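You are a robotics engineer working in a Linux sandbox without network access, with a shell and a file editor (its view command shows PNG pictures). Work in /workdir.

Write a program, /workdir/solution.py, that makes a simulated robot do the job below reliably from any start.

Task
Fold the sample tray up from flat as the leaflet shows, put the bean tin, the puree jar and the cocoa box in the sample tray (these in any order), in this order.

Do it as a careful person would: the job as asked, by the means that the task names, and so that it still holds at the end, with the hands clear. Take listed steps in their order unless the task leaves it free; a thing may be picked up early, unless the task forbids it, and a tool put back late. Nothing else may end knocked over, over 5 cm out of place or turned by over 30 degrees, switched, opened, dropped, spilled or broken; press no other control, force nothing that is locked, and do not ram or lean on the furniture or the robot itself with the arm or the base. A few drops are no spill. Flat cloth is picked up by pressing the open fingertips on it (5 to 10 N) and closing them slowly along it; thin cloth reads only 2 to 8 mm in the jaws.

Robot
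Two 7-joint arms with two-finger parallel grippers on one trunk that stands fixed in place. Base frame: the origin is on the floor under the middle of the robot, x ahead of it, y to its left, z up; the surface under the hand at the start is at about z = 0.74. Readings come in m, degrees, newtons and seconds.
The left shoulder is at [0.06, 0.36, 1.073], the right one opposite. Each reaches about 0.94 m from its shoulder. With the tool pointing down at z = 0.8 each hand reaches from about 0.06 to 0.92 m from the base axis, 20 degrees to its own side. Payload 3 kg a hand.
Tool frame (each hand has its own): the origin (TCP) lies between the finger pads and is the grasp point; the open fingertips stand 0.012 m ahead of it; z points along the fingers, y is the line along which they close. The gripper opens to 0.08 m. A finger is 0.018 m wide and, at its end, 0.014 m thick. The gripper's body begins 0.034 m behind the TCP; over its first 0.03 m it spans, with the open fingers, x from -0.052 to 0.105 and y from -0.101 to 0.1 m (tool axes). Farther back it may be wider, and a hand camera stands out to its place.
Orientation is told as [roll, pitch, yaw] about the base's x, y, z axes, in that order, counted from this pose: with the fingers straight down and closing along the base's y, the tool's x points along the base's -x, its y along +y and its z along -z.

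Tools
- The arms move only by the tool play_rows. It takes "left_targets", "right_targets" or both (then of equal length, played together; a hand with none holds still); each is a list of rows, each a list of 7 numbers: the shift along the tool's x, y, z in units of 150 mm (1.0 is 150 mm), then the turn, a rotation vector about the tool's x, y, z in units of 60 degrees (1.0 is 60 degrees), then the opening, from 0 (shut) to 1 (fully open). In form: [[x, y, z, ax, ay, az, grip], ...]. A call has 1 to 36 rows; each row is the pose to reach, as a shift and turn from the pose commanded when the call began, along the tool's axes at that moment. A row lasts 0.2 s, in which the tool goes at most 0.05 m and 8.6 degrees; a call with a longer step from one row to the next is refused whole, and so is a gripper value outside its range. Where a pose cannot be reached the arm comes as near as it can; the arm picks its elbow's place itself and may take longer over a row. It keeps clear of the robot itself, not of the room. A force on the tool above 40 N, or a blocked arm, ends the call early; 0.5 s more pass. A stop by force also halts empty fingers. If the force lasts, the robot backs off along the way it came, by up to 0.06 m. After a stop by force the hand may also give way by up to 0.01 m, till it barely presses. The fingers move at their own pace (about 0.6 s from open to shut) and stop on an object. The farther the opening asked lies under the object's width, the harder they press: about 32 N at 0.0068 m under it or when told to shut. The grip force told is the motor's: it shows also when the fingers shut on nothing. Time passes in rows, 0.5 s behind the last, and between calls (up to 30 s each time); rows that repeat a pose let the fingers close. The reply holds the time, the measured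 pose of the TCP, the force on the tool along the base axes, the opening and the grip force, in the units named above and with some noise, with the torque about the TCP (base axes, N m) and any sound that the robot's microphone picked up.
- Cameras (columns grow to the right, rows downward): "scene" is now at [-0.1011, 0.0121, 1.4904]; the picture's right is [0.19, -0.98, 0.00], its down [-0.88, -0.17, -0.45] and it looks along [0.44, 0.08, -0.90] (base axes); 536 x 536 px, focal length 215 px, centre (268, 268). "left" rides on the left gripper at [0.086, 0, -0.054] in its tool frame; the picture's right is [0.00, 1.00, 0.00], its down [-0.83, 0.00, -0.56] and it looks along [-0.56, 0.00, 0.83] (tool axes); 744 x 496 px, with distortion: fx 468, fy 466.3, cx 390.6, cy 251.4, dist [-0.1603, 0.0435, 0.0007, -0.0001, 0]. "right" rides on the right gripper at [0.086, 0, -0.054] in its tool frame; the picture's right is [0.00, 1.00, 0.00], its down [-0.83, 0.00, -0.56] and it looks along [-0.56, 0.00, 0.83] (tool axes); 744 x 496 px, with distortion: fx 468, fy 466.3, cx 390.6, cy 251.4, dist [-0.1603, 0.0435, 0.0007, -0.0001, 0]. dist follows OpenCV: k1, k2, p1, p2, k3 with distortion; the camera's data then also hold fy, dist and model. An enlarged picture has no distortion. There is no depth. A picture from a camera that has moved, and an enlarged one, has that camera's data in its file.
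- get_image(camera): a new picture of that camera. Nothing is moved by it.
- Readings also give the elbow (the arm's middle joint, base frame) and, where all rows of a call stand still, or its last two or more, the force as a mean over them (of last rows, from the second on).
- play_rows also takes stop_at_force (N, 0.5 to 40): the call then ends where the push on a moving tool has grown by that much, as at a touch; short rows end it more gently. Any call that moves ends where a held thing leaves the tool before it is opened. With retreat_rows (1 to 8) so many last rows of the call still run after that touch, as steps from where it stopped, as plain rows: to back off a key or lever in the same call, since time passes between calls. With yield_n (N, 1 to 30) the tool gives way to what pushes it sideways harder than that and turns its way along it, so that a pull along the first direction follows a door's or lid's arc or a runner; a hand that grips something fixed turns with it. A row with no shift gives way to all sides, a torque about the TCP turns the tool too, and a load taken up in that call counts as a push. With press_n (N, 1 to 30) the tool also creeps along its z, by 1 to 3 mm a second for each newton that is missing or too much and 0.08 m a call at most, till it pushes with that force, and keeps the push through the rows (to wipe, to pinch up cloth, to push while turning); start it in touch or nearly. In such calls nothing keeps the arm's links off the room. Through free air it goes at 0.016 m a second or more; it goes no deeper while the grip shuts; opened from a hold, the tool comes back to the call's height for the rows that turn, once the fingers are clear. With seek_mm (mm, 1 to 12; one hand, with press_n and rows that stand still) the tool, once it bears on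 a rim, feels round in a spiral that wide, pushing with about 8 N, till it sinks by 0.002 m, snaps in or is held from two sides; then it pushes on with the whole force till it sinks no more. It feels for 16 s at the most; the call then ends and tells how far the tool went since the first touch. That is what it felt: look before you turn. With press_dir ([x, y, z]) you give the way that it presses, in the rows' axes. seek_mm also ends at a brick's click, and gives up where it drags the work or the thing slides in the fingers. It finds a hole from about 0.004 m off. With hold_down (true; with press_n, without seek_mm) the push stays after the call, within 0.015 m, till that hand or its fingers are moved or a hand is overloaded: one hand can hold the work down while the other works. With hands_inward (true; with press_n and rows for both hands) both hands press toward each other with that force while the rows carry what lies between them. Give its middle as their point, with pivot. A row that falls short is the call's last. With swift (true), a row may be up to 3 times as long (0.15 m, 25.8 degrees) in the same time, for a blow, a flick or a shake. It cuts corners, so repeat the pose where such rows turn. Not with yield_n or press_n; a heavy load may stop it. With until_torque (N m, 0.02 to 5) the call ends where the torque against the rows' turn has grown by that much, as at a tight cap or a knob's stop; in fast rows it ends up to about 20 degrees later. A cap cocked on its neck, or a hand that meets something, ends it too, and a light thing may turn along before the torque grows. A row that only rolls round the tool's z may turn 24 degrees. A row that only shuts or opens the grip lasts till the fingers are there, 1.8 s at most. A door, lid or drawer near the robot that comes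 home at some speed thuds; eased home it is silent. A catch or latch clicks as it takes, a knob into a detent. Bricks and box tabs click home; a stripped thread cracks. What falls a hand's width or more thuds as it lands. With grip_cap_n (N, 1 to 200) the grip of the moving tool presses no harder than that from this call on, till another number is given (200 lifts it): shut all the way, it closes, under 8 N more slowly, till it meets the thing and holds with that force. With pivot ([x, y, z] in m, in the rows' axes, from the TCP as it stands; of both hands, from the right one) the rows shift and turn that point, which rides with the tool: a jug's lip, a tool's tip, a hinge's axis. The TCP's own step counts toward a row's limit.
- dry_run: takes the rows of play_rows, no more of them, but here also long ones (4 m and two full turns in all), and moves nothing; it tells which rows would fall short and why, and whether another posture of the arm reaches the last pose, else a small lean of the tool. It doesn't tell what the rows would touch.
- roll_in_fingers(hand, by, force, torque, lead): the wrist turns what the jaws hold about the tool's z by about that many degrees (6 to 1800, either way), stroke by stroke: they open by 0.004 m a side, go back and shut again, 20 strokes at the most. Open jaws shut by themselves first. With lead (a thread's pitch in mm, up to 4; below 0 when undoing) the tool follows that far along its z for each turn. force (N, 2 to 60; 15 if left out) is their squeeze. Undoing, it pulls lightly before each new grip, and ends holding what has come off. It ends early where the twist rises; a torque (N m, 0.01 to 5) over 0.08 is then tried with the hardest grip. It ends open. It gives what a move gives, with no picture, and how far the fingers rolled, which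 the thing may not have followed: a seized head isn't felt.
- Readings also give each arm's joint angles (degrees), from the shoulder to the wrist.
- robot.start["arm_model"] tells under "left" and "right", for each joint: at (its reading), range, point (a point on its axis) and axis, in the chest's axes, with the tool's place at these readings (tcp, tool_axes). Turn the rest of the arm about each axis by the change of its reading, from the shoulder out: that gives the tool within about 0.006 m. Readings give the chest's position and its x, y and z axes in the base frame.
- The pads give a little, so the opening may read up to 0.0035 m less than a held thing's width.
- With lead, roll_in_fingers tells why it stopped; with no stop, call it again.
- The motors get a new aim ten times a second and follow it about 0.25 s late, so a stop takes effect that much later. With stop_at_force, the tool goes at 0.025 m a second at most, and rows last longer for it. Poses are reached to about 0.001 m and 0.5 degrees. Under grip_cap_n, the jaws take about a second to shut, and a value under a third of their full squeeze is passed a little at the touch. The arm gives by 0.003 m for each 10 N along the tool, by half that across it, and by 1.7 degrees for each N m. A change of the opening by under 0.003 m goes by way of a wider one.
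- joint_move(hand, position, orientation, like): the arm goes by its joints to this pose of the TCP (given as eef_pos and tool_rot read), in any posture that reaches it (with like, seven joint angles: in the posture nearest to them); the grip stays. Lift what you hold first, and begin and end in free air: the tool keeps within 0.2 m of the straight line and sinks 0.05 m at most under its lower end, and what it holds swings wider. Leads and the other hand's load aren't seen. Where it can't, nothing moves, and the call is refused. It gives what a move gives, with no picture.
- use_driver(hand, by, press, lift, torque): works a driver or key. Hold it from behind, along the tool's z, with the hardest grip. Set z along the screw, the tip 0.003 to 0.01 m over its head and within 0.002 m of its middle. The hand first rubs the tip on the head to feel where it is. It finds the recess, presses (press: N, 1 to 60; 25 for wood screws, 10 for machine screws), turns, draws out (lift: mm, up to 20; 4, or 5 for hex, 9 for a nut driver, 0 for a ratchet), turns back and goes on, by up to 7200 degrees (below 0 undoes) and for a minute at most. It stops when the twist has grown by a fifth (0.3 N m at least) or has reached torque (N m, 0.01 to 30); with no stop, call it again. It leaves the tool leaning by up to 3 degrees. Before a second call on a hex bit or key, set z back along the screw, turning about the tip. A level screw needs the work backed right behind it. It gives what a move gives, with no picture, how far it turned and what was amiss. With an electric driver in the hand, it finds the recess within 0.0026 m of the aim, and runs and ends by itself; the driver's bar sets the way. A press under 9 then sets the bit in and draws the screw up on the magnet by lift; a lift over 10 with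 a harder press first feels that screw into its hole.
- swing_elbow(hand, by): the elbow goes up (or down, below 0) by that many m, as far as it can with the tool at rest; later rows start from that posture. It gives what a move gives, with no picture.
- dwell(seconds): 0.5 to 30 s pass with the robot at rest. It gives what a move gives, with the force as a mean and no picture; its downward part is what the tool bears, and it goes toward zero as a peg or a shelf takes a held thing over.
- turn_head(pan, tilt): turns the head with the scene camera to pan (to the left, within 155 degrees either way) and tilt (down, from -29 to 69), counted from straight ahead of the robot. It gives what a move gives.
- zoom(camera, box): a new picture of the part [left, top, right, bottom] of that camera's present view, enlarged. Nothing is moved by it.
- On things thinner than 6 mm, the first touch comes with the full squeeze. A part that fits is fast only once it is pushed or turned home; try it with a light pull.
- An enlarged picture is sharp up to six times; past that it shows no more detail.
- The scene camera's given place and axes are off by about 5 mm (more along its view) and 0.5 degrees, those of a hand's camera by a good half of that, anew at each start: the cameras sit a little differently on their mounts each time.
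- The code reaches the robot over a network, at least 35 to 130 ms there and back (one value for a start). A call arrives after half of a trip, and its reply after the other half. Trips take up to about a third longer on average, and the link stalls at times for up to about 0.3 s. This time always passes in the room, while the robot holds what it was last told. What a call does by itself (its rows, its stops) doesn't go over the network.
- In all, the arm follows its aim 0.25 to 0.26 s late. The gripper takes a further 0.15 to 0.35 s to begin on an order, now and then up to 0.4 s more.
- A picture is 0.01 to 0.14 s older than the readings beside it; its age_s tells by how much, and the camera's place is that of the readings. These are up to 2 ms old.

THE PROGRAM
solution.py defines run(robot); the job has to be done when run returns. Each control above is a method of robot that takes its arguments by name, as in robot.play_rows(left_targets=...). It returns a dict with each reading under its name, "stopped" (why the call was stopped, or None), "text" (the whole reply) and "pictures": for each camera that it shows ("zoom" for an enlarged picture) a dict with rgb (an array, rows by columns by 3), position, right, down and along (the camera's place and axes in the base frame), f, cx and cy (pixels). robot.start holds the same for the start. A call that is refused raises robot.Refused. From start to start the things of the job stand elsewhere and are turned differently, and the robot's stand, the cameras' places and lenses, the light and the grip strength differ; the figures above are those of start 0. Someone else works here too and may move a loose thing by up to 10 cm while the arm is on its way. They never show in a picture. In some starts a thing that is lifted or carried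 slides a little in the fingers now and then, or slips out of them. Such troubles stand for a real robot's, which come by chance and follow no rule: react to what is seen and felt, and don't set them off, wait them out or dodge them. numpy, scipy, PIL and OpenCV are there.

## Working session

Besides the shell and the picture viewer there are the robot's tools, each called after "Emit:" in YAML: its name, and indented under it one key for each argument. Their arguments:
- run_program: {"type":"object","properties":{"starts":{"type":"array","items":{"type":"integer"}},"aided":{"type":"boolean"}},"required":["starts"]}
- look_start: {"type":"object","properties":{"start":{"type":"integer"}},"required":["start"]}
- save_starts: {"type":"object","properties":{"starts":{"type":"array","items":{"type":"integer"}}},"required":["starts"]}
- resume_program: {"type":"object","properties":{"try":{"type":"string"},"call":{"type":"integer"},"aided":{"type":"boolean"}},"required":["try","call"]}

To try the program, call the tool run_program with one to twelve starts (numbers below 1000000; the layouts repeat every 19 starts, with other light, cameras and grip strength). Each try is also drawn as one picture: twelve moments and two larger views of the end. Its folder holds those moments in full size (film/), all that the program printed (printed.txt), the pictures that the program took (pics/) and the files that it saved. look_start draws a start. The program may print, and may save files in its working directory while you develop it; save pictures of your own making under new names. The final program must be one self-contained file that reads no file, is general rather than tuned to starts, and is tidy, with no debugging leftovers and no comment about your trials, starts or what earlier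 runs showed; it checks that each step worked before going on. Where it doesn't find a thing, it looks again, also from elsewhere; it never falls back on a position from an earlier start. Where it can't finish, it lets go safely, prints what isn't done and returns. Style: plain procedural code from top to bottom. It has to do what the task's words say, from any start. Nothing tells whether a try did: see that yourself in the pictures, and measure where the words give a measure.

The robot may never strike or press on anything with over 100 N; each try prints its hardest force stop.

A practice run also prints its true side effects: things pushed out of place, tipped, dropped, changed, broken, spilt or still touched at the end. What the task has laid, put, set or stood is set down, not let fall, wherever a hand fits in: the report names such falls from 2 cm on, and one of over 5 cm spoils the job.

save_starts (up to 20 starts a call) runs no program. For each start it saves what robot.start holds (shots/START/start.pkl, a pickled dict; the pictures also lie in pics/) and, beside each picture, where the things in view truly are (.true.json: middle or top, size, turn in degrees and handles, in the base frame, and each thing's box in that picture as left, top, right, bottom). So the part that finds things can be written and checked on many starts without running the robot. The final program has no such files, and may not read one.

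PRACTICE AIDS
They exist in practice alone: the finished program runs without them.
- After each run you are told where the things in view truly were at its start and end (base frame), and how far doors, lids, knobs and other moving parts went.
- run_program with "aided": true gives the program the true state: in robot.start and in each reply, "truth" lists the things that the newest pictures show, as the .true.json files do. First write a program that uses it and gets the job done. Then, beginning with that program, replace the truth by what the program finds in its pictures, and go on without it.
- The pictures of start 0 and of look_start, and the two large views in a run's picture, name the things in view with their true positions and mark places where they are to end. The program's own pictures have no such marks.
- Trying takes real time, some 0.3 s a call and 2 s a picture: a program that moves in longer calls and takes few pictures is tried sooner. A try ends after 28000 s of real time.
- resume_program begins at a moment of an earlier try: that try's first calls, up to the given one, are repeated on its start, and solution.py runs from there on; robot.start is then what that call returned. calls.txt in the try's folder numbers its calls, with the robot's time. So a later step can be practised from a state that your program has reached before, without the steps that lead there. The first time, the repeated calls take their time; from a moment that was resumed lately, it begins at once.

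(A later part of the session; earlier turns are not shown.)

View /tmp/a.png

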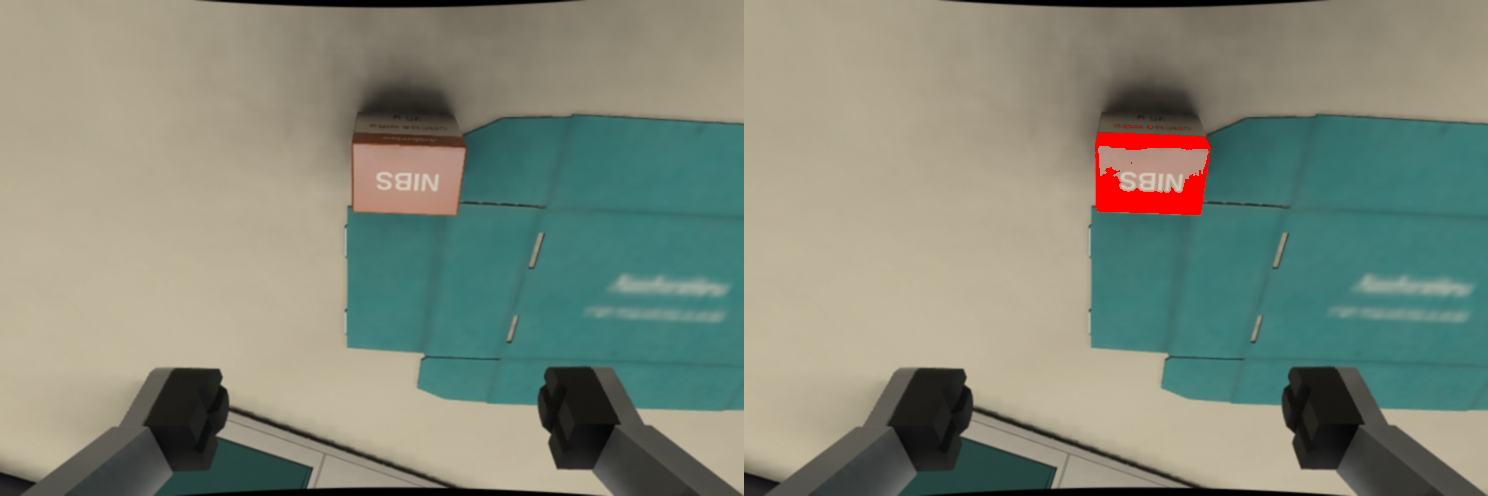

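```bash
cd /workdir; ls; ls dev src runs | head -150; wc -l src/*.py
```

```text
__pycache__
dev
pics
runs
shots
solution.py
src
src_v1
start0
tab.py
dev:
b.sh
e1.py
e10.py
e11.py
e12.py
e12b.py
e13.py
e14.py
e2.py
e3.py
e4.py
e5.py
e6.py
e7.py
e8.py
e9.py
f2.py
fold.py
l.sh
lib.py
mk.sh
mont.py
r1.py
rect.py
show.sh
vt.py
wrap.py
x1.py

runs:
002_start1
003_start1
004_start9
005_start0
006_start0
007_start0
008_start0
009_start0
010_start0
011_start0
012_start0
013_start0
014_start0
015_start0
016_start0
017_start0
018_start0
019_start0
020_start0
021_start0
022_start0
023_start0
024_start0
025_start0
026_start0
027_start0
028_start0
029_start0
030_start0
031_start0
032_start0
033_start0
034_start13
035_start13
036_start13
037_start13
038_start19
039_start19
040_start13
041_start19
042_start19
043_start16
043_start2
043_start5

src:
a_head.py
b_vision.py
c_motion.py
d_job.py
  130 src/a_head.py
  231 src/b_vision.py
  163 src/c_motion.py
  575 src/d_job.py
 1099 total
```

```bash
cd /workdir; cat src/a_head.py src/c_motion.py
```

```text
"""Fold the sample tray up from its flat blank, then put the tin, the jar and the box in it.

Lengths are in mm and angles in degrees; heights count from the table top.
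A frame is (x, y, yaw) on the table. The tray's frame has x across the tray, away from
the robot, and y along it. A hand's pose is (x, y, z, yaw, tilt, grip), where x, y, z is
the point midway between the fingertips.
"""
from types import SimpleNamespace

import cv2
import numpy as np
from scipy.spatial.transform import Rotation

TABLE_TOP = np.array([0.0, 0.0, 740.0])
FINGERS_DOWN = np.diag([-1.0, 1.0, -1.0])
TCP_TO_TIPS = np.array([0.0, 0.0, 12.0])
TIPS_TO_CAMERA = np.array([86.0, 0.0, -66.0])
FINGER = 14.0
SIDES = {"left": 1, "right": -1}
NEAR, FAR = -1, 1
ENDS = (-1, 1)
EARS = [(side, end) for end in ENDS for side in (FAR, NEAR)]
# The angle of every crease: the long walls, the ears, and each end's outer and inner wall.
FLAT = dict.fromkeys([NEAR, FAR, *EARS, *((wall, end) for wall in ("outer", "inner") for end in ENDS)], 0)

# The blank: creases and free edges, measured from its middle.
WALL_CREASE, WALL_HEIGHT = 66.0, 57.0
EAR_CREASE, END_CREASE, KNEE, FLAP_EDGE = 103.5, 106.0, 163.0, 223.0

# For each thing: its size and its place along the tray.
THINGS = {
    "cocoa box": SimpleNamespace(length=52, width=36, height=46, place=0),
    "bean tin": SimpleNamespace(length=51, width=51, height=50, place=57),
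    "puree jar": SimpleNamespace(length=46, width=46, height=49, place=-56),
}


class Trouble(Exception):
    """A step did not go as planned."""


# ---------------------------------------------------------------- geometry

def cos(angle):
    return np.cos(np.radians(angle))


def sin(angle):
    return np.sin(np.radians(angle))


def wrap(angle, period):
    return (angle + period / 2) % period - period / 2


def to_world(frame, points):
    """Points (x, y, ...) of a frame, in the robot's coordinates."""
    out = np.array(points, float)
    x, y = out[..., 0].copy(), out[..., 1].copy()
    out[..., 0] = frame[0] + cos(frame[2]) * x - sin(frame[2]) * y
    out[..., 1] = frame[1] + sin(frame[2]) * x + cos(frame[2]) * y
    return out


def to_frame(frame, points):
    out = np.array(points, float)
    out[..., :2] -= frame[:2]
    return to_world((0, 0, -frame[2]), out)


def rectangle(x0, x1, y0, y1, z):
    return np.array([(x0, y0, z), (x1, y0, z), (x1, y1, z), (x0, y1, z)], float)


def grid(xs, ys, z):
    x, y = np.meshgrid(xs, ys, indexing="ij")
    return np.stack([x, y, np.full(x.shape, z)], -1).astype(float)


def distance_to_area(points, frame, x0, x1, y0, y1):
    """How far points lie from a rectangle given in a frame; below zero inside it."""
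    local = to_frame(frame, points)
    dx = np.maximum(x0 - local[..., 0], local[..., 0] - x1)
    dy = np.maximum(y0 - local[..., 1], local[..., 1] - y1)
    return np.hypot(np.maximum(dx, 0), np.maximum(dy, 0)) + np.minimum(np.maximum(dx, dy), 0)


def wall_points(side, wall, up, y, inward=0.0):
    """Points of a long wall standing at an angle: up the wall, along it, and off its inner face."""
    up, y, inward = np.broadcast_arrays(up, y, inward)
    return np.stack([side * (WALL_CREASE + up * cos(wall) - inward * sin(wall)), y,
                     1.5 + up * sin(wall) + inward * cos(wall)], -1)


def ear_points(side, end, wall, ear, up, out):
    out = np.array(out, float)
    return wall_points(side, wall, up, end * (EAR_CREASE + out * cos(ear)), out * sin(ear))


def tray_panels(folds):
    """The card's panels in the tray's frame, for the given state of its folds."""
    panels = [rectangle(-WALL_CREASE, WALL_CREASE, -END_CREASE, END_CREASE, 1.5)]
    for side in (NEAR, FAR):
        panels.append(wall_points(side, folds[side], [0, 0, WALL_HEIGHT, WALL_HEIGHT],
                                  EAR_CREASE * np.array([-1, 1, 1, -1])))
    for side, end in EARS:
        panels.append(ear_points(side, end, folds[side], folds[side, end],
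                                 [1.5, 55, 52, 38, 1.5], [0, 0, 36.5, 61.5, 61.5]))
    for end in ENDS:
        outer, inner = folds["outer", end], folds["outer", end] + folds["inner", end]
        foot = np.array([0, end * END_CREASE, 1.5])
        knee = foot + (KNEE - END_CREASE) * np.array([0, end * cos(outer), sin(outer)])
        edge = knee + (FLAP_EDGE - KNEE) * np.array([0, end * cos(inner), sin(inner)])
        across = np.array([[1, 0, 0], [-1, 0, 0]])
        panels.append(np.vstack([foot + WALL_CREASE * across, knee - WALL_CREASE * across]))
        panels.append(np.vstack([knee + 63 * across, edge - 60.5 * across]))
    return panels


def tray_lines(folds):
    """Points on the thin pale lines seen from above: the slots and the cut edges of standing panels."""
    open_ends = [end for end in ENDS if folds["outer", end] < 80]
    lines = [grid(side * np.arange(22, 49, 2), [end * 100.3], 1.5)[:, 0] for side in (NEAR, FAR) for end in open_ends]
    out = np.arange(2, 61, 2)
    for side in (NEAR, FAR):
        if folds[side] > 45:
            lines.append(wall_points(side, folds[side], WALL_HEIGHT, np.arange(-100, 101, 2)))
            lines += [ear_points(side, end, folds[side], folds[side, end],
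                                 np.interp(out, [0, 36.5, 61.5], [55, 52, 38]), out) for end in open_ends]
    return np.vstack(lines)
# ---------------------------------------------------------------- moving the hands

TRAVEL_HEIGHT = 120
SHOULDERS = {hand: np.array([60.0, side * 360.0]) for hand, side in SIDES.items()}
PARKED = {hand: np.array([360, side * 480, 320, 0, 0, 1.0]) for hand, side in SIDES.items()}
PARKED_JOINTS = {hand: [side * 22, -30, 0, 140, 0, 70, side * 22] for hand, side in SIDES.items()}
# With the fingers straight down, a hand works between these distances from its shoulder.
NEAREST, FARTHEST = 275, 780


def orientation(yaw, tilt):
    return Rotation.from_euler("yz", [tilt, yaw], degrees=True).as_matrix() @ FINGERS_DOWN


def pose_in(frame, x, y, z, yaw, grip, tilt=0):
    return np.array([*to_world(frame, (x, y, z)), frame[2] + yaw, tilt, grip])


def measured(bot, hand):
    """Where a hand's fingertips are, and its axes."""
    axes = Rotation.from_euler("xyz", bot.reading[hand + "_tool_rot"], degrees=True).as_matrix() @ FINGERS_DOWN
    return np.array(bot.reading[hand + "_eef_pos"]) * 1000 - TABLE_TOP + axes @ TCP_TO_TIPS, axes


def force(bot, hand):
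    """The force on a hand, along the tray's axes."""
    return to_world((0, 0, -bot.tray[2]), bot.reading[hand + "_force"])


def finger_gap(bot, hand):
    return bot.reading[hand + "_finger_gap"] * 1000


def take_measured_pose(bot, hand):
    """After a stop the robot counts its rows from where the hand is."""
    tips, axes = measured(bot, hand)
    yaw = np.degrees(np.arctan2(-axes[1, 0], -axes[0, 0]))
    aim = bot.aim[hand]
    bot.aim[hand] = np.array([*tips, aim[3] + wrap(yaw - aim[3], 360), np.degrees(np.arcsin(axes[2, 0])), aim[5]])
    bot.origin[hand] = (tips - axes @ TCP_TO_TIPS, axes)


def shifted(bot, hand, dx=0.0, dy=0.0, dz=0.0, grip=None):
    """A hand's present aim, shifted along the tray's axes."""
    pose = bot.aim[hand].copy()
    pose[:3] += to_world((0, 0, bot.tray[2]), (dx, dy, dz))
    pose[5] = pose[5] if grip is None else grip
    return pose


def note(bot, reply):
    bot.reading = reply
    bot.clicks += sum(line.count("click") for line in reply["text"].splitlines() if line.startswith("heard"))


def play(bot, paths, step=40.0, rest=1, **options):
    """Move hands together along lists of poses, by `step` a row at most.

    A straight descent may be given stop_at_force; the result tells whether a touch ended it.
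    """
    rows = {hand: [bot.aim[hand]] for hand in paths}
    for poses in zip(*paths.values()):
        changes = {hand: pose - rows[hand][-1] for hand, pose in zip(paths, poses)}
        count = int(np.ceil(max(max(np.linalg.norm(c[:3]) / step, np.hypot(c[3], c[4]) / 7.5, 1.0)
                                for c in changes.values()) - 1e-6))
        for hand, pose in zip(paths, poses):
            rows[hand] += [pose - changes[hand] * (1, 1, 1, 1, 1, 0) * k / count for k in reversed(range(count))]
    rows = {hand: poses[1:] + poses[-1:] * rest for hand, poses in rows.items()}
    for first in range(0, len(next(iter(rows.values()))), 36):
        targets, origins = {}, {}
        for hand in paths:
            start, start_axes = bot.origin[hand]
            targets[hand + "_targets"] = []
            for pose in rows[hand][first:first + 36]:
                axes = orientation(pose[3], pose[4])
                origins[hand] = (pose[:3] - axes @ TCP_TO_TIPS, axes)
                shift = start_axes.T @ (origins[hand][0] - start) / 150
                turn = np.degrees(Rotation.from_matrix(start_axes.T @ axes).as_rotvec()) / 60
                targets[hand + "_targets"].append([*shift.tolist(), *turn.tolist(), float(pose[5])])
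        note(bot, bot.robot.play_rows(**targets, **options))
        for hand in paths:
            bot.aim[hand], bot.origin[hand] = rows[hand][first:first + 36][-1], origins[hand]
        stopped, short = bot.reading["stopped"], "out of reach" in bot.reading["text"]
        if stopped and "as much as was asked" in stopped:
            for hand in paths:
                bot.aim[hand][2] = measured(bot, hand)[0][2]
                bot.origin[hand] = (bot.aim[hand][:3] - origins[hand][1] @ TCP_TO_TIPS, origins[hand][1])
            return True
        if stopped or short:
            for hand in paths:
                take_measured_pose(bot, hand)
            raise Trouble(stopped or "a pose is out of reach")
    return False


def detour(hand, start, goal):
    """A pose on the way from start to goal that keeps the hand far enough from its shoulder."""
    way = np.linspace(start, goal, 13)[2:-2]
    distances = np.linalg.norm(way[:, :2] - SHOULDERS[hand], axis=1)
    pose, distance = way[distances.argmin()], distances.min()
    if distance < NEAREST + 10:
        pose[:2] = SHOULDERS[hand] + (pose[:2] - SHOULDERS[hand]) * (NEAREST + 35) / distance
    pose[5] = goal[5]
    return pose


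def travel(bot, goals):
    """Bring hands to poses by way of a height that clears the tray and the things."""
    paths = {}
    for hand, goal in goals.items():
        up, over = bot.aim[hand].copy(), goal.copy()
        up[2], over[2] = max(up[2], TRAVEL_HEIGHT), max(over[2], TRAVEL_HEIGHT)
        paths[hand] = [up, detour(hand, up, over), over, goal]
    play(bot, paths, rest=3)
    for hand in goals:
        if np.linalg.norm(measured(bot, hand)[0] - bot.aim[hand][:3]) > 3:
            take_measured_pose(bot, hand)
            play(bot, {hand: [goals[hand]]})


def park(bot):
    """Both hands high and to the sides, and the elbows over the shoulders, out of the head camera's way."""
    goals = {hand: pose for hand, pose in PARKED.items() if np.linalg.norm(pose - bot.aim[hand]) > 10}
    if goals:
        travel(bot, goals)
    for hand in SIDES:
        if abs(bot.reading[hand + "_joint angles"][2]) > 25:
            place = (PARKED[hand][:3] - FINGERS_DOWN @ TCP_TO_TIPS + TABLE_TOP) / 1000
            try:
                note(bot, bot.robot.joint_move(hand=hand, position=place.tolist(), orientation=[0, 0, 0],
                                               like=PARKED_JOINTS[hand]))
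                take_measured_pose(bot, hand)
            except bot.robot.Refused:
                print(f"The {hand} elbow stays where it is.")


def touch_down(bot, hand, step=0.6):
    """Lower a hand from a few mm above the table until its fingertips touch."""
    for _ in range(3):
        try:
            if play(bot, {hand: [shifted(bot, hand, dz=-bot.aim[hand][2] - 8)]}, step, 0, stop_at_force=3):
                if measured(bot, hand)[0][2] < 4:
                    return
            else:
                break
        except Trouble:
            play(bot, {hand: [shifted(bot, hand, dz=3)]}, rest=4)
    raise Trouble("the fingertips did not find the table")


def bear_down(bot, hand, newtons):
    """Press a hand down on what it touches, until this hand moves again."""
    rows = [[0.0] * 6 + [float(bot.aim[hand][5])]] * 8
    note(bot, bot.robot.play_rows(**{hand + "_targets": rows}, press_n=newtons, hold_down=True))
    take_measured_pose(bot, hand)
    if bot.reading["stopped"] or force(bot, hand)[2] < 0.4 * newtons:
        raise Trouble("the card is not held down")


def look(bot, camera):
    return prepare(bot.robot.get_image(camera=camera)["pictures"][camera])
```

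```bash
cd /workdir; cat src/d_job.py
```

```text
# ---------------------------------------------------------------- looking over the table

def survey(bot):
    """Find the tray, the table and the things with the head camera, from other angles if need be."""
    park(bot)
    tray, bot.things = None, {}
    missing = [name for name in THINGS if name not in bot.packed]
    for pan, tilt in ((0, 50), (15, 58), (-15, 58)):
        if (pan, tilt) != bot.head:
            note(bot, bot.robot.turn_head(pan=pan, tilt=tilt))
            bot.head = (pan, tilt)
        wide = look(bot, "scene")
        tray = find_tray(wide, bot.folds) if tray is None else tray
        if tray is None:
            continue
        bot.table = bot.table or find_table(wide, tray)
        views = []
        for y in (400, 0, -400):
            middle = project(wide, to_world(bot.table.edge, (230, y, 0)))
            box = np.clip([*(middle - 85), *(middle + 85)], 0, min(wide.teal.shape) - 1).astype(int)
            views.append(prepare(bot.robot.zoom(camera="scene", box=box.tolist())["pictures"]["zoom"]))
        found = {name: find_thing(name, views, bot.table.top) for name in missing}
        bot.things.update({name: frame for name, frame in found.items() if frame is not None})
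        missing = [name for name in missing if name not in bot.things]
        if not missing:
            break
    if tray is None:
        raise Trouble("the tray is not found")
    # A place measured from close by is the better one for as long as the head camera agrees with it.
    if (abs(tray - bot.tray) > (12, 12, 3)).any():
        bot.tray = tray


def inspect(bot):
    """Measure the tray's place and the angles of its loose creases from above, with the left hand's camera."""
    for _ in range(3):
        pose = pose_in(bot.tray, -50, 15, 310, 0, 1, tilt=25)
        pose[:3] -= orientation(pose[3], pose[4]) @ TIPS_TO_CAMERA
        travel(bot, {"left": pose, "right": PARKED["right"]})
        view = look(bot, "left")
        fit = fit_tray(view, bot.tray, bot.folds, bot.loose, close=True)
        if fit is None:
            survey(bot)
            continue
        moved = np.linalg.norm(fit[0][:2] - bot.tray[:2])
        bot.tray, bot.folds = fit
        if moved < 40:
            return view
    raise Trouble("the tray is not recognised from above")


# ---------------------------------------------------------------- moving the things

GRASP_HEIGHT = 20
GRIP = 25


def hand_for(frame):
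    return "left" if frame[1] > 0 else "right"


def lean_for(frame):
    """How far a hand has to lean, back or forward, to reach a place."""
    distance = np.linalg.norm(frame[:2] - SHOULDERS[hand_for(frame)])
    return 20 if distance < NEAREST else -15 if distance > FARTHEST else 0


def grasp_yaw(bot, name):
    """The hand's yaw that leaves the fingers and the palm the most room."""
    frame, thing = bot.things[name], THINGS[name]
    yaws = np.arange(-90, 91, 15) if thing.length == thing.width else wrap(frame[2] + np.array([0, 90]), 180)
    if lean_for(frame):
        outward = frame[:2] - SHOULDERS[hand_for(frame)]
        yaws = yaws[abs(yaws - np.degrees(np.arctan2(outward[1], outward[0]))) <= 45]

    def room(yaw):
        hand = (frame[0], frame[1], yaw)
        body = to_world(hand, [(24, 100), (24, -100), (-24, 100), (-24, -100), (65, 0), (-105, 30), (-105, -30)])
        gaps = [35, distance_to_area(body, bot.table.edge, bot.table.depth + 15, 2000, *bot.table.leaflet).min()]
        gaps += [distance_to_area(other[:2], hand, -9, 9, -54, 54) - 30
                 for other_name, other in bot.things.items() if other_name != name]
        if bot.folds[NEAR] > 20:
            fingers = to_world(hand, [(0, 47), (0, -47)])
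            gaps.append(abs(distance_to_area(fingers, bot.tray, -68, 68, -105, 105)).min() - 12)
        return min(gaps) - 0.02 * abs(yaw)

    return max(yaws, key=room)


def grasp(bot, name, hand):
    """Close a hand on a thing, after a last look at it from just above."""
    for _ in range(3):
        frame, yaw = bot.things[name], grasp_yaw(bot, name)
        travel(bot, {hand: np.array([frame[0], frame[1], 160, yaw, lean_for(frame), 1])})
        near = np.linalg.norm(grid(PLAN_XS, PLAN_YS, 0)[..., :2] - frame[:2], axis=2) < 160
        seen = find_thing(name, [look(bot, hand)], near & (bot.table.top > 0))
        if seen is None:
            raise Trouble(f"the {name} is not below the hand")
        bot.things[name] = seen
        if np.linalg.norm(seen[:2] - frame[:2]) < 25:
            break
    thing = THINGS[name]
    if thing.length != thing.width:
        yaw += wrap(seen[2] - yaw, 90)
    lean = bot.aim[hand][4]
    play(bot, {hand: [pose_in((seen[0], seen[1], yaw), -12 * sin(lean), 0, 75, 0, 1, lean)]})
    if play(bot, {hand: [shifted(bot, hand, dz=GRASP_HEIGHT - 75)]}, 5, stop_at_force=6):
        raise Trouble(f"the fingers met something beside the {name}")
    play(bot, {hand: [shifted(bot, hand, grip=0)]}, rest=7, grip_cap_n=GRIP)
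    if not thing.width - 8 < finger_gap(bot, hand) < thing.length + 4:
        play(bot, {hand: [shifted(bot, hand, grip=1)]}, rest=4)
        raise Trouble(f"the {name} is not in the fingers")


def lower(bot, hand):
    """Lower what a hand holds until it stands. True if that is at about the height of the table."""
    fast = GRASP_HEIGHT + 12 - bot.aim[hand][2]
    if fast > -1 or not play(bot, {hand: [shifted(bot, hand, dz=fast)]}, 4, 0, stop_at_force=5):
        play(bot, {hand: [shifted(bot, hand, dz=GRASP_HEIGHT - 4 - bot.aim[hand][2])]}, 1.2, stop_at_force=3.5)
    return bot.aim[hand][2] < GRASP_HEIGHT + 28


def carry(bot, name, hand, goal):
    """Take a held thing to a frame, just above the table while the way is clear, and lower it there."""
    width = finger_gap(bot, hand)
    low = shifted(bot, hand, dz=max(GRASP_HEIGHT + 10 - bot.aim[hand][2], 0))
    way = np.linspace(low, [goal[0], goal[1], low[2], goal[2], low[4], 0], 40)
    clear = np.linalg.norm(way[:, :2] - SHOULDERS[hand], axis=1) > NEAREST - 3 * abs(low[4])
    for other, frame in bot.things.items():
        clear &= (other == name) | (np.linalg.norm(way[:, :2] - frame[:2], axis=1) > 82)
    if bot.folds[NEAR] > 20:
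        length = END_CREASE if len(bot.locked) == 2 else KNEE
        clear &= distance_to_area(way, bot.tray, -85, 85, -length, length) > 60
    path = [low, way[-1]]
    if not clear.all():
        foot = way[max(clear.argmin() - 1, 0)]
        up, over = foot.copy(), way[-1].copy()
        up[2] = over[2] = GRASP_HEIGHT + 78
        path = [low, foot, up, detour(hand, up, over), over]
    for part in (path[:2], path[2:]):
        if part:
            play(bot, {hand: part}, 20, 1)
        if finger_gap(bot, hand) < width - 12:
            raise Trouble(f"the {name} has slipped from the fingers")
    if not lower(bot, hand):
        raise Trouble(f"something is in the way under the {name}")


def move_thing(bot, name, hand, goal):
    """Set a held thing down at a frame; if that fails, set it down where it came from."""
    start = bot.aim[hand][[0, 1, 3]]
    try:
        carry(bot, name, hand, goal)
    except Trouble:
        if finger_gap(bot, hand) > 20:
            carry(bot, name, hand, start)
        raise
    finally:
        let_go(bot)


def let_go(bot):
    """Open the hands and draw them up from what they hold: an end wall, or a thing, which is lowered first."""
    for hand in SIDES:
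        gap, height, grip = finger_gap(bot, hand), bot.aim[hand][2], bot.aim[hand][5]
        if grip == 0 and gap > 20:
            if height > GRASP_HEIGHT + 28:
                lower(bot, hand)
            opening = min((gap + 18) / 80, 1)
        elif grip < 1 and gap > 1.2 and height < 55:
            opening = 1
        else:
            continue
        play(bot, {hand: [shifted(bot, hand, grip=opening)]}, rest=5, grip_cap_n=GRIP)
        play(bot, {hand: [shifted(bot, hand, dz=55)]}, 15, 0)


def work_room(points, frames):
    """How far points are from where the blank and the hands will be, as the blank passes through frames."""
    gaps = []
    for a, b in zip(frames, frames[1:]):
        gaps += [distance_to_area(points, a + (b - a) * t, -123, 123, -225, 225) for t in np.linspace(0, 1, 9)]
        gaps.append(distance_to_area(points, b, -250, 250, -89, -41))
    gaps.append(distance_to_area(points, frames[-1], -24, 24, -350, 350))
    return np.min(gaps, axis=0)


def put_aside(bot, name, frames):
    """Stand a thing on the nearest bare spot that the folding leaves alone."""
    hand = hand_for(bot.things[name])
    others = [frame[:2] for other, frame in bot.things.items() if other != name]
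    spots = grid(PLAN_XS, PLAN_YS, 0)[::5, ::5, :2]
    free = cv2.distanceTransform(bot.table.bare.astype(np.uint8), cv2.DIST_L2, 3)[::5, ::5] * PLAN_STEP > 40
    free &= (work_room(spots, frames) > 68) & (to_frame(bot.table.edge, spots)[..., 0] < bot.table.depth - 70)
    free &= (to_frame(bot.table.edge, spots)[..., 0] > 60) & (spots[..., 1] * SIDES[hand] > 100)
    reach = np.linalg.norm(spots - SHOULDERS[hand], axis=2)
    free &= (reach > NEAREST + 35) & (reach < FARTHEST - 50)
    for other in others:
        free &= np.linalg.norm(spots - other, axis=2) > 100
    if not free.any():
        raise Trouble(f"there is no room to stand the {name} aside")
    spot = min(spots[free], key=lambda point: np.linalg.norm(point - bot.things[name][:2]))
    grasp(bot, name, hand)
    move_thing(bot, name, hand, (*spot, bot.aim[hand][3]))


def make_room(bot, spots=()):
    """Look over the table and stand aside whatever the blank or the hands would run into."""
    for _ in range(8):
        survey(bot)
        frames = [bot.tray, *(spots or [bot.tray])]
        room = {name: work_room(frame[:2], frames) for name, frame in bot.things.items()}
        name = min(room, key=room.get, default=None)
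        if name is None or room[name] > 45:
            return
        try:
            put_aside(bot, name, frames)
        except Trouble as trouble:
            print(f"Standing the {name} aside: {trouble}.")
            let_go(bot)
    raise Trouble("the things could not be cleared from the work area")


# ---------------------------------------------------------------- folding

def folding_spots(table):
    """Where the blank should lie for the near wall, for the far wall, and for the ears and ends.

    The finger needs table under it at the near wall, and the palm room before the leaflet at the
    far one; at the ends the hands must not come too close to their shoulders.
    """
    near = np.clip(table.depth - 290, 165, 200)
    far = np.clip(table.depth - 265, 95, near)
    ends = max(far, 352 - table.edge[0])
    return [np.array([*to_world(table.edge, (depth, 0)), table.edge[2]]) for depth in (near, far, ends)]


def slide(bot, goal):
    """Slide the blank over the table under the fingertips of both hands."""
    start = bot.tray
    travel(bot, {hand: pose_in(start, 0, side * 112, 7, 0, 1) for hand, side in SIDES.items()})
    for hand in SIDES:
        touch_down(bot, hand, 1.0)
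    play(bot, {hand: [shifted(bot, hand, dz=-5.5)] for hand in SIDES}, 0.6, 2)
    frames = [start + (goal - start) * t for t in np.linspace(0, 1.05, 12)[1:]]
    play(bot, {hand: [pose_in(frame, *to_frame(start, bot.aim[hand][:3]), 0, 1) for frame in frames]
               for hand in SIDES}, 1.3)
    play(bot, {hand: [shifted(bot, hand, dz=30)] for hand in SIDES}, 10, 0)


def bring_blank(bot, spots):
    """Bring the blank to the first of the spots, with the way to all of them cleared."""
    for _ in range(6):
        make_room(bot, spots)
        dx, dy, turn = abs(bot.tray - spots[0])
        if dx < 12 and dy < 30 and turn < 4:
            return
        try:
            slide(bot, spots[0])
        except Trouble as trouble:
            print(f"Sliding the blank: {trouble}.")
    raise Trouble("the blank could not be slid to a free spot")


def pinch_end(bot, hand):
    """With the fingers astride its end wall, shut a hand lightly. True if both leaves of the wall are in it."""
    play(bot, {hand: [end_pose(bot, hand, 103.7, 17, 0.15)]}, 4, 3)
    play(bot, {hand: [end_pose(bot, hand, 103.7, 16, 0)]}, rest=8, grip_cap_n=5)
    return finger_gap(bot, hand) > 4.5


def end_pose(bot, hand, y, z, grip):
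    """A pose on the tray's axis at a hand's own end, with the fingers closing along the tray."""
    return pose_in(bot.tray, 0, SIDES[hand] * y, z, 0, grip)


def over_hold(bot, hand):
    """Where a hand waits before it holds the tray."""
    return end_pose(bot, hand, 103.7, 65, 0.55) if hand in bot.locked else end_pose(bot, hand, 108, 7, 1)


def hold_tray(bot, hand):
    """Hold the tray down at a hand's own end: by the end wall if that is locked, else by the flat card."""
    if hand in bot.locked:
        if play(bot, {hand: [end_pose(bot, hand, 103.7, 20, 0.55)]}, 5, 0, stop_at_force=5) or not pinch_end(bot, hand):
            raise Trouble("the end wall is not in the fingers")
        play(bot, {hand: [shifted(bot, hand)]}, rest=3, grip_cap_n=20)
    else:
        touch_down(bot, hand, 1.0)
    bear_down(bot, hand, 15 if hand in bot.locked else 22)


def finger_back(bot, hand, inward):
    """In the tray's frame, the lower edge of the shut fingers' side that faces inward."""
    tips, axes = measured(bot, hand)
    lead = np.sign(axes[:, 1] @ to_world((0, 0, bot.tray[2]), inward))
    return to_frame(bot.tray, tips + lead * FINGER * axes[:, 1])


def meet_edge(bot, hand, inward, ground):
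    """Creep along the table until the fingers bear on the card's edge."""
    for _ in range(36):
        height = finger_back(bot, hand, inward)[2] - ground
        dx, dy, _ = inward * 0.6 * (height < 1)
        dz = 0.3 * (force(bot, hand)[2] > 1.5) - 0.4 * (height > 0.6)
        play(bot, {hand: [shifted(bot, hand, dx, dy, dz)]}, rest=2)
        push = -force(bot, hand) @ inward - 0.8 * max(force(bot, hand)[2], 0)
        if push > 3 and finger_back(bot, hand, inward)[2] < ground + 0.8:
            return
    raise Trouble("the fingers did not meet the card's edge")


def lift_panel(bot, hand, holder, inward, edge):
    """From just off a flat panel's edge, pin the tray and push the edge up until the panel stands upright."""
    touch_down(bot, hand)
    ground = finger_back(bot, hand, inward)[2]
    play(bot, {hand: [shifted(bot, hand, dz=1.5)]}, rest=3)
    hold_tray(bot, holder)
    spare = -finger_back(bot, hand, inward) @ inward - edge - 4
    play(bot, {hand: [shifted(bot, hand, *inward * spare)]}, 2, 0)
    meet_edge(bot, hand, inward, ground)
    error = np.clip(finger_back(bot, hand, inward) @ inward + edge, -5, 5)
    bot.tray = np.array([*to_world(bot.tray, inward[:2] * error), bot.tray[2]])
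    path = []
    for angle in (*np.arange(1, 10, 1.5), *np.arange(11, 84, 3)):
        # The shrinking radius takes the fingers under the panel.
        radius = np.interp(angle, [0, 15, 45, 60, 75, 90], [57, 55, 53.5, 51, 47, 45])
        path.append(shifted(bot, hand, *inward[:2] * (57 - radius * cos(angle)), radius * sin(angle)))
    play(bot, {hand: path}, rest=2)


def crease_long_wall(bot, side, peak):
    """While the left hand pins the base, the right lifts a long wall and bends it well past upright."""
    def finger(x, z):
        return pose_in(bot.tray, side * (x + FINGER), -65, z, 90, 0)

    def arc(start, stop):
        return [finger(67 + 45 * cos(angle), 1 + 45 * sin(angle)) for angle in np.linspace(start, stop, 12)]

    edge, flat = WALL_CREASE + WALL_HEIGHT, bot.folds[side] < 25
    travel(bot, {"left": over_hold(bot, "left"), "right": finger(edge + 11, 6 if flat else 12)})
    if flat:
        lift_panel(bot, "right", "left", np.array([-side, 0, 0]), edge)
    else:
        hold_tray(bot, "left")
        play(bot, {"right": arc(20, 85)}, 6, 0)
    play(bot, {"right": arc(90, peak)}, rest=0)
    note(bot, bot.robot.dwell(seconds=12))
    play(bot, {"right": arc(peak, 65)}, rest=0)


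def next_peak(bot, crease):
    """How far to bend a crease: farther than last time if it has sprung back too far since."""
    if crease not in bot.peaks:
        bot.peaks[crease] = 149
    elif bot.folds[crease] > 55:
        bot.peaks[crease] = min(bot.peaks[crease] + 88 - bot.folds[crease], 163)
    return bot.peaks[crease]


def raise_long_wall(bot, side):
    """One go at a long wall. True if it then stands."""
    bring_blank(bot, folding_spots(bot.table)[side == FAR:])
    inspect(bot)
    if bot.folds[side] < 80:
        crease_long_wall(bot, side, next_peak(bot, side))
        inspect(bot)
    return bot.folds[side] >= 80


def crease_ear(bot, hand, side, peak):
    """Push an ear round its crease with the shut fingers, well past square.

    The push is low and starts far out, so that it does not tip the wall and jam the ear on the card below.
    """
    end = SIDES[hand]

    def finger(angle, z=19):
        radius = np.interp(angle, [40, 85], [50, 40])
        x = WALL_CREASE + 0.5 - radius * sin(angle) + cos(angle) + FINGER * np.clip(5 * cos(angle), -1, 1)
        y = EAR_CREASE + radius * cos(angle) + sin(angle) + 9 * np.clip(5 * sin(angle), -1, 1)
        return pose_in(bot.tray, side * x, end * y, z, -90 * end, 0)

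    travel(bot, {hand: finger(-25)})
    play(bot, {hand: [finger(angle) for angle in np.linspace(-20, peak, 34)]}, 8, 0)
    note(bot, bot.robot.dwell(seconds=12))
    play(bot, {hand: [finger(angle) for angle in np.linspace(peak, 70, 10)] + [finger(70, 85)]}, 25, 0)


def fold_ears(bot, hand, holder):
    """One go at the two ears at a hand's end. True if both then stay square."""
    end = SIDES[hand]
    ears = [(FAR, end), (NEAR, end)]
    bot.loose = [NEAR, FAR, *ears]
    make_room(bot)
    inspect(bot)
    if any(bot.folds[ear] < 82 for ear in ears):
        travel(bot, {holder: over_hold(bot, holder), hand: pose_in(bot.tray, 0, end * 150, TRAVEL_HEIGHT, -90 * end, 0)})
        hold_tray(bot, holder)
        for ear in ears:
            if bot.folds[ear] < 82:
                crease_ear(bot, hand, ear[0], next_peak(bot, ear))
        let_go(bot)
        inspect(bot)
    return all(bot.folds[ear] >= 82 for ear in ears)


def roll_end(bot, hand, holder):
    """Lift an end's inner wall, push the outer wall up with it, and roll it over the ears between the fingers."""
    def finger(y, z, grip):
        return end_pose(bot, hand, y + FINGER + 40 * grip, z, grip)

    end = SIDES[hand]
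    flat = bot.folds["outer", end] + bot.folds["inner", end] < 25
    travel(bot, {holder: over_hold(bot, holder), hand: finger(FLAP_EDGE + 11, 6 if flat else 12, 0)})
    if flat:
        lift_panel(bot, hand, holder, np.array([0, -end, 0]), FLAP_EDGE)
    else:
        hold_tray(bot, holder)
        play(bot, {hand: [finger(166 + 42 * cos(angle), 42 * sin(angle), 0) for angle in range(20, 81, 5)]}, 5, 0)
    play(bot, {hand: [finger(173, 40, grip) for grip in np.linspace(0, 1, 15)]}, rest=3)
    arc = [finger(END_CREASE + 77 * cos(angle), 1.5 + 77 * sin(angle), 1) for angle in range(33, 130, 3)]
    play(bot, {hand: arc + [finger(52, 55, 1), finger(50, 35, 1)]}, 5, 0)
    closing = zip((30, 26, 23, 20, 19, 18, 18), (0.9, 0.8, 0.68, 0.55, 0.42, 0.3, 0.22))
    play(bot, {hand: [end_pose(bot, hand, 104, z, grip) for z, grip in closing]}, rest=0)


def press_tabs(bot, hand):
    """Pinch the end wall lightly and press its top down with the palm until both tabs click."""
    bot.clicks = 0
    for inset in (0.0, 0.8, -0.5):
        if not pinch_end(bot, hand):
            raise Trouble("the end wall is not between the fingers")
        height = 13.0
        for count in range(14):
            play(bot, {hand: [end_pose(bot, hand, max(103.5 - 0.25 * count, 103) - inset, height, 0)]}, 0.5, 2)
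            if bot.clicks >= 2:
                return
            height -= np.clip((26 - force(bot, hand)[2]) / 8, -1, 1.6)
    raise Trouble("the tabs did not click")


def close_end(bot, hand, holder):
    """One go at the double wall at a hand's end. True once its tabs are locked in their slots."""
    end = SIDES[hand]
    outer, inner = ("outer", end), ("inner", end)
    if hand in bot.locked:
        return True
    if outer in bot.loose:
        make_room(bot)
        inspect(bot)
    bot.loose = [NEAR, FAR, outer, inner]
    roll_end(bot, hand, holder)
    press_tabs(bot, hand)
    bot.locked.append(hand)
    bot.loose = [NEAR, FAR]
    bot.folds.update({outer: 90, inner: 180, (NEAR, end): 90, (FAR, end): 90})
    let_go(bot)
    return True


# ---------------------------------------------------------------- packing

def look_inside(bot):
    """Note where things stand in the tray."""
    view = inspect(bot)
    inside = distance_to_area(grid(PLAN_XS, PLAN_YS, 0), bot.tray, -55, 55, -90, 90) < 0
    found = {name: find_thing(name, [view], inside) for name in THINGS}
    bot.packed = {name: frame for name, frame in found.items() if frame is not None}


def footprint(name, frame):
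    """Points at the middle and round the rim of a thing."""
    thing, angles = THINGS[name], np.arange(0, 360, 22.5)
    rim = np.stack([cos(angles), sin(angles)], -1)
    if thing.length != thing.width:
        rim /= abs(rim).max(axis=1, keepdims=True)
    return to_world(frame, np.vstack([rim, [0, 0]]) * (thing.width / 2, thing.length / 2))


def free_place(bot, name, hand):
    """A frame in the tray for a held thing: near its usual place, with room for it and for the fingers."""
    thing = THINGS[name]
    gripped = finger_gap(bot, hand) / 2
    across, fingers = (thing.length + thing.width) / 2 - gripped, gripped + 9 + FINGER
    taken = [to_frame(bot.tray, footprint(other, frame)) for other, frame in bot.packed.items()]
    usual_turn = 0 if across > gripped + 8 else -90 * SIDES[hand]

    def score(place):
        corners = to_world(place, [(across, gripped), (-across, gripped), (9, fingers), (-9, fingers),
                                   (across, -gripped), (-across, -gripped), (9, -fingers), (-9, -fingers)])
        gaps = [7, ((63, 98) - abs(corners)).min()]
        for points in taken:
            gaps.append(distance_to_area(points, place, -across, across, -gripped, gripped).min())
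            gaps.append(distance_to_area(points, place, -9, 9, -fingers, fingers).min())
        return min(gaps) - 0.03 * np.hypot(place[0], place[1] - thing.place) - (place[2] != usual_turn)

    x, y, turn = max(((x, y, turn) for x in range(-36, 37, 6) for y in range(-72, 73, 3)
                      for turn in (0, -90 * SIDES[hand])), key=score)
    return (*to_world(bot.tray, (x, y)), bot.tray[2] + turn)


def pack(bot, name):
    """One go at standing a thing in the tray. True if it is then seen there."""
    look_inside(bot)
    if name in bot.packed:
        return True
    survey(bot)
    if name not in bot.things:
        raise Trouble(f"the {name} is not found")
    hand = hand_for(bot.things[name])
    if lean_for(bot.things[name]):
        put_aside(bot, name, [bot.tray, bot.tray])
        return False
    grasp(bot, name, hand)
    move_thing(bot, name, hand, free_place(bot, name, hand))
    look_inside(bot)
    return name in bot.packed


# ---------------------------------------------------------------- the job

def keep_trying(bot, words, step, *arguments):
    """Repeat a step until it has worked, letting go after each mishap. False if it never does."""
    for _ in range(7):
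        try:
            let_go(bot)
            if step(bot, *arguments):
                return True
        except (Trouble, bot.robot.Refused) as trouble:
            print(f"Trying to {words}: {trouble}.")
    print(f"Could not {words}.")
    return False


def get_bearings(bot):
    survey(bot)
    return True


def centre_blank(bot):
    bring_blank(bot, folding_spots(bot.table)[2:])
    return True


def clear_hands(bot):
    park(bot)
    return True


def fold_tray(bot):
    return (keep_trying(bot, "find the blank", get_bearings)
            and keep_trying(bot, "raise the near long wall", raise_long_wall, NEAR)
            and keep_trying(bot, "raise the far long wall", raise_long_wall, FAR)
            and keep_trying(bot, "bring the blank within reach of both hands", centre_blank)
            and keep_trying(bot, "fold the right ears", fold_ears, "right", "left")
            and keep_trying(bot, "lock the right end wall", close_end, "right", "left")
            and keep_trying(bot, "fold the left ears", fold_ears, "left", "right")
            and keep_trying(bot, "lock the left end wall", close_end, "left", "right"))


def run(robot):
    bot = SimpleNamespace(robot=robot, reading=robot.start, aim={}, origin={}, clicks=0, head=None, table=None,
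                          tray=np.zeros(3), folds=dict(FLAT), loose=[NEAR, FAR], peaks={}, locked=[],
                          things={}, packed={})
    for hand in SIDES:
        bot.aim[hand] = np.array([0, 0, 0, 0, 0, 1.0])
        take_measured_pose(bot, hand)
    folded = fold_tray(bot)
    if folded:
        for name in THINGS:
            keep_trying(bot, f"put the {name} in the tray", pack, name)
    keep_trying(bot, "clear the hands", clear_hands)
    undone = ["folding the tray"] * (not folded) + [f"packing the {name}" for name in THINGS if name not in bot.packed]
    print(f"Not done: {', '.join(undone)}." if undone else "The tray is folded, and all three things stand in it.")
```

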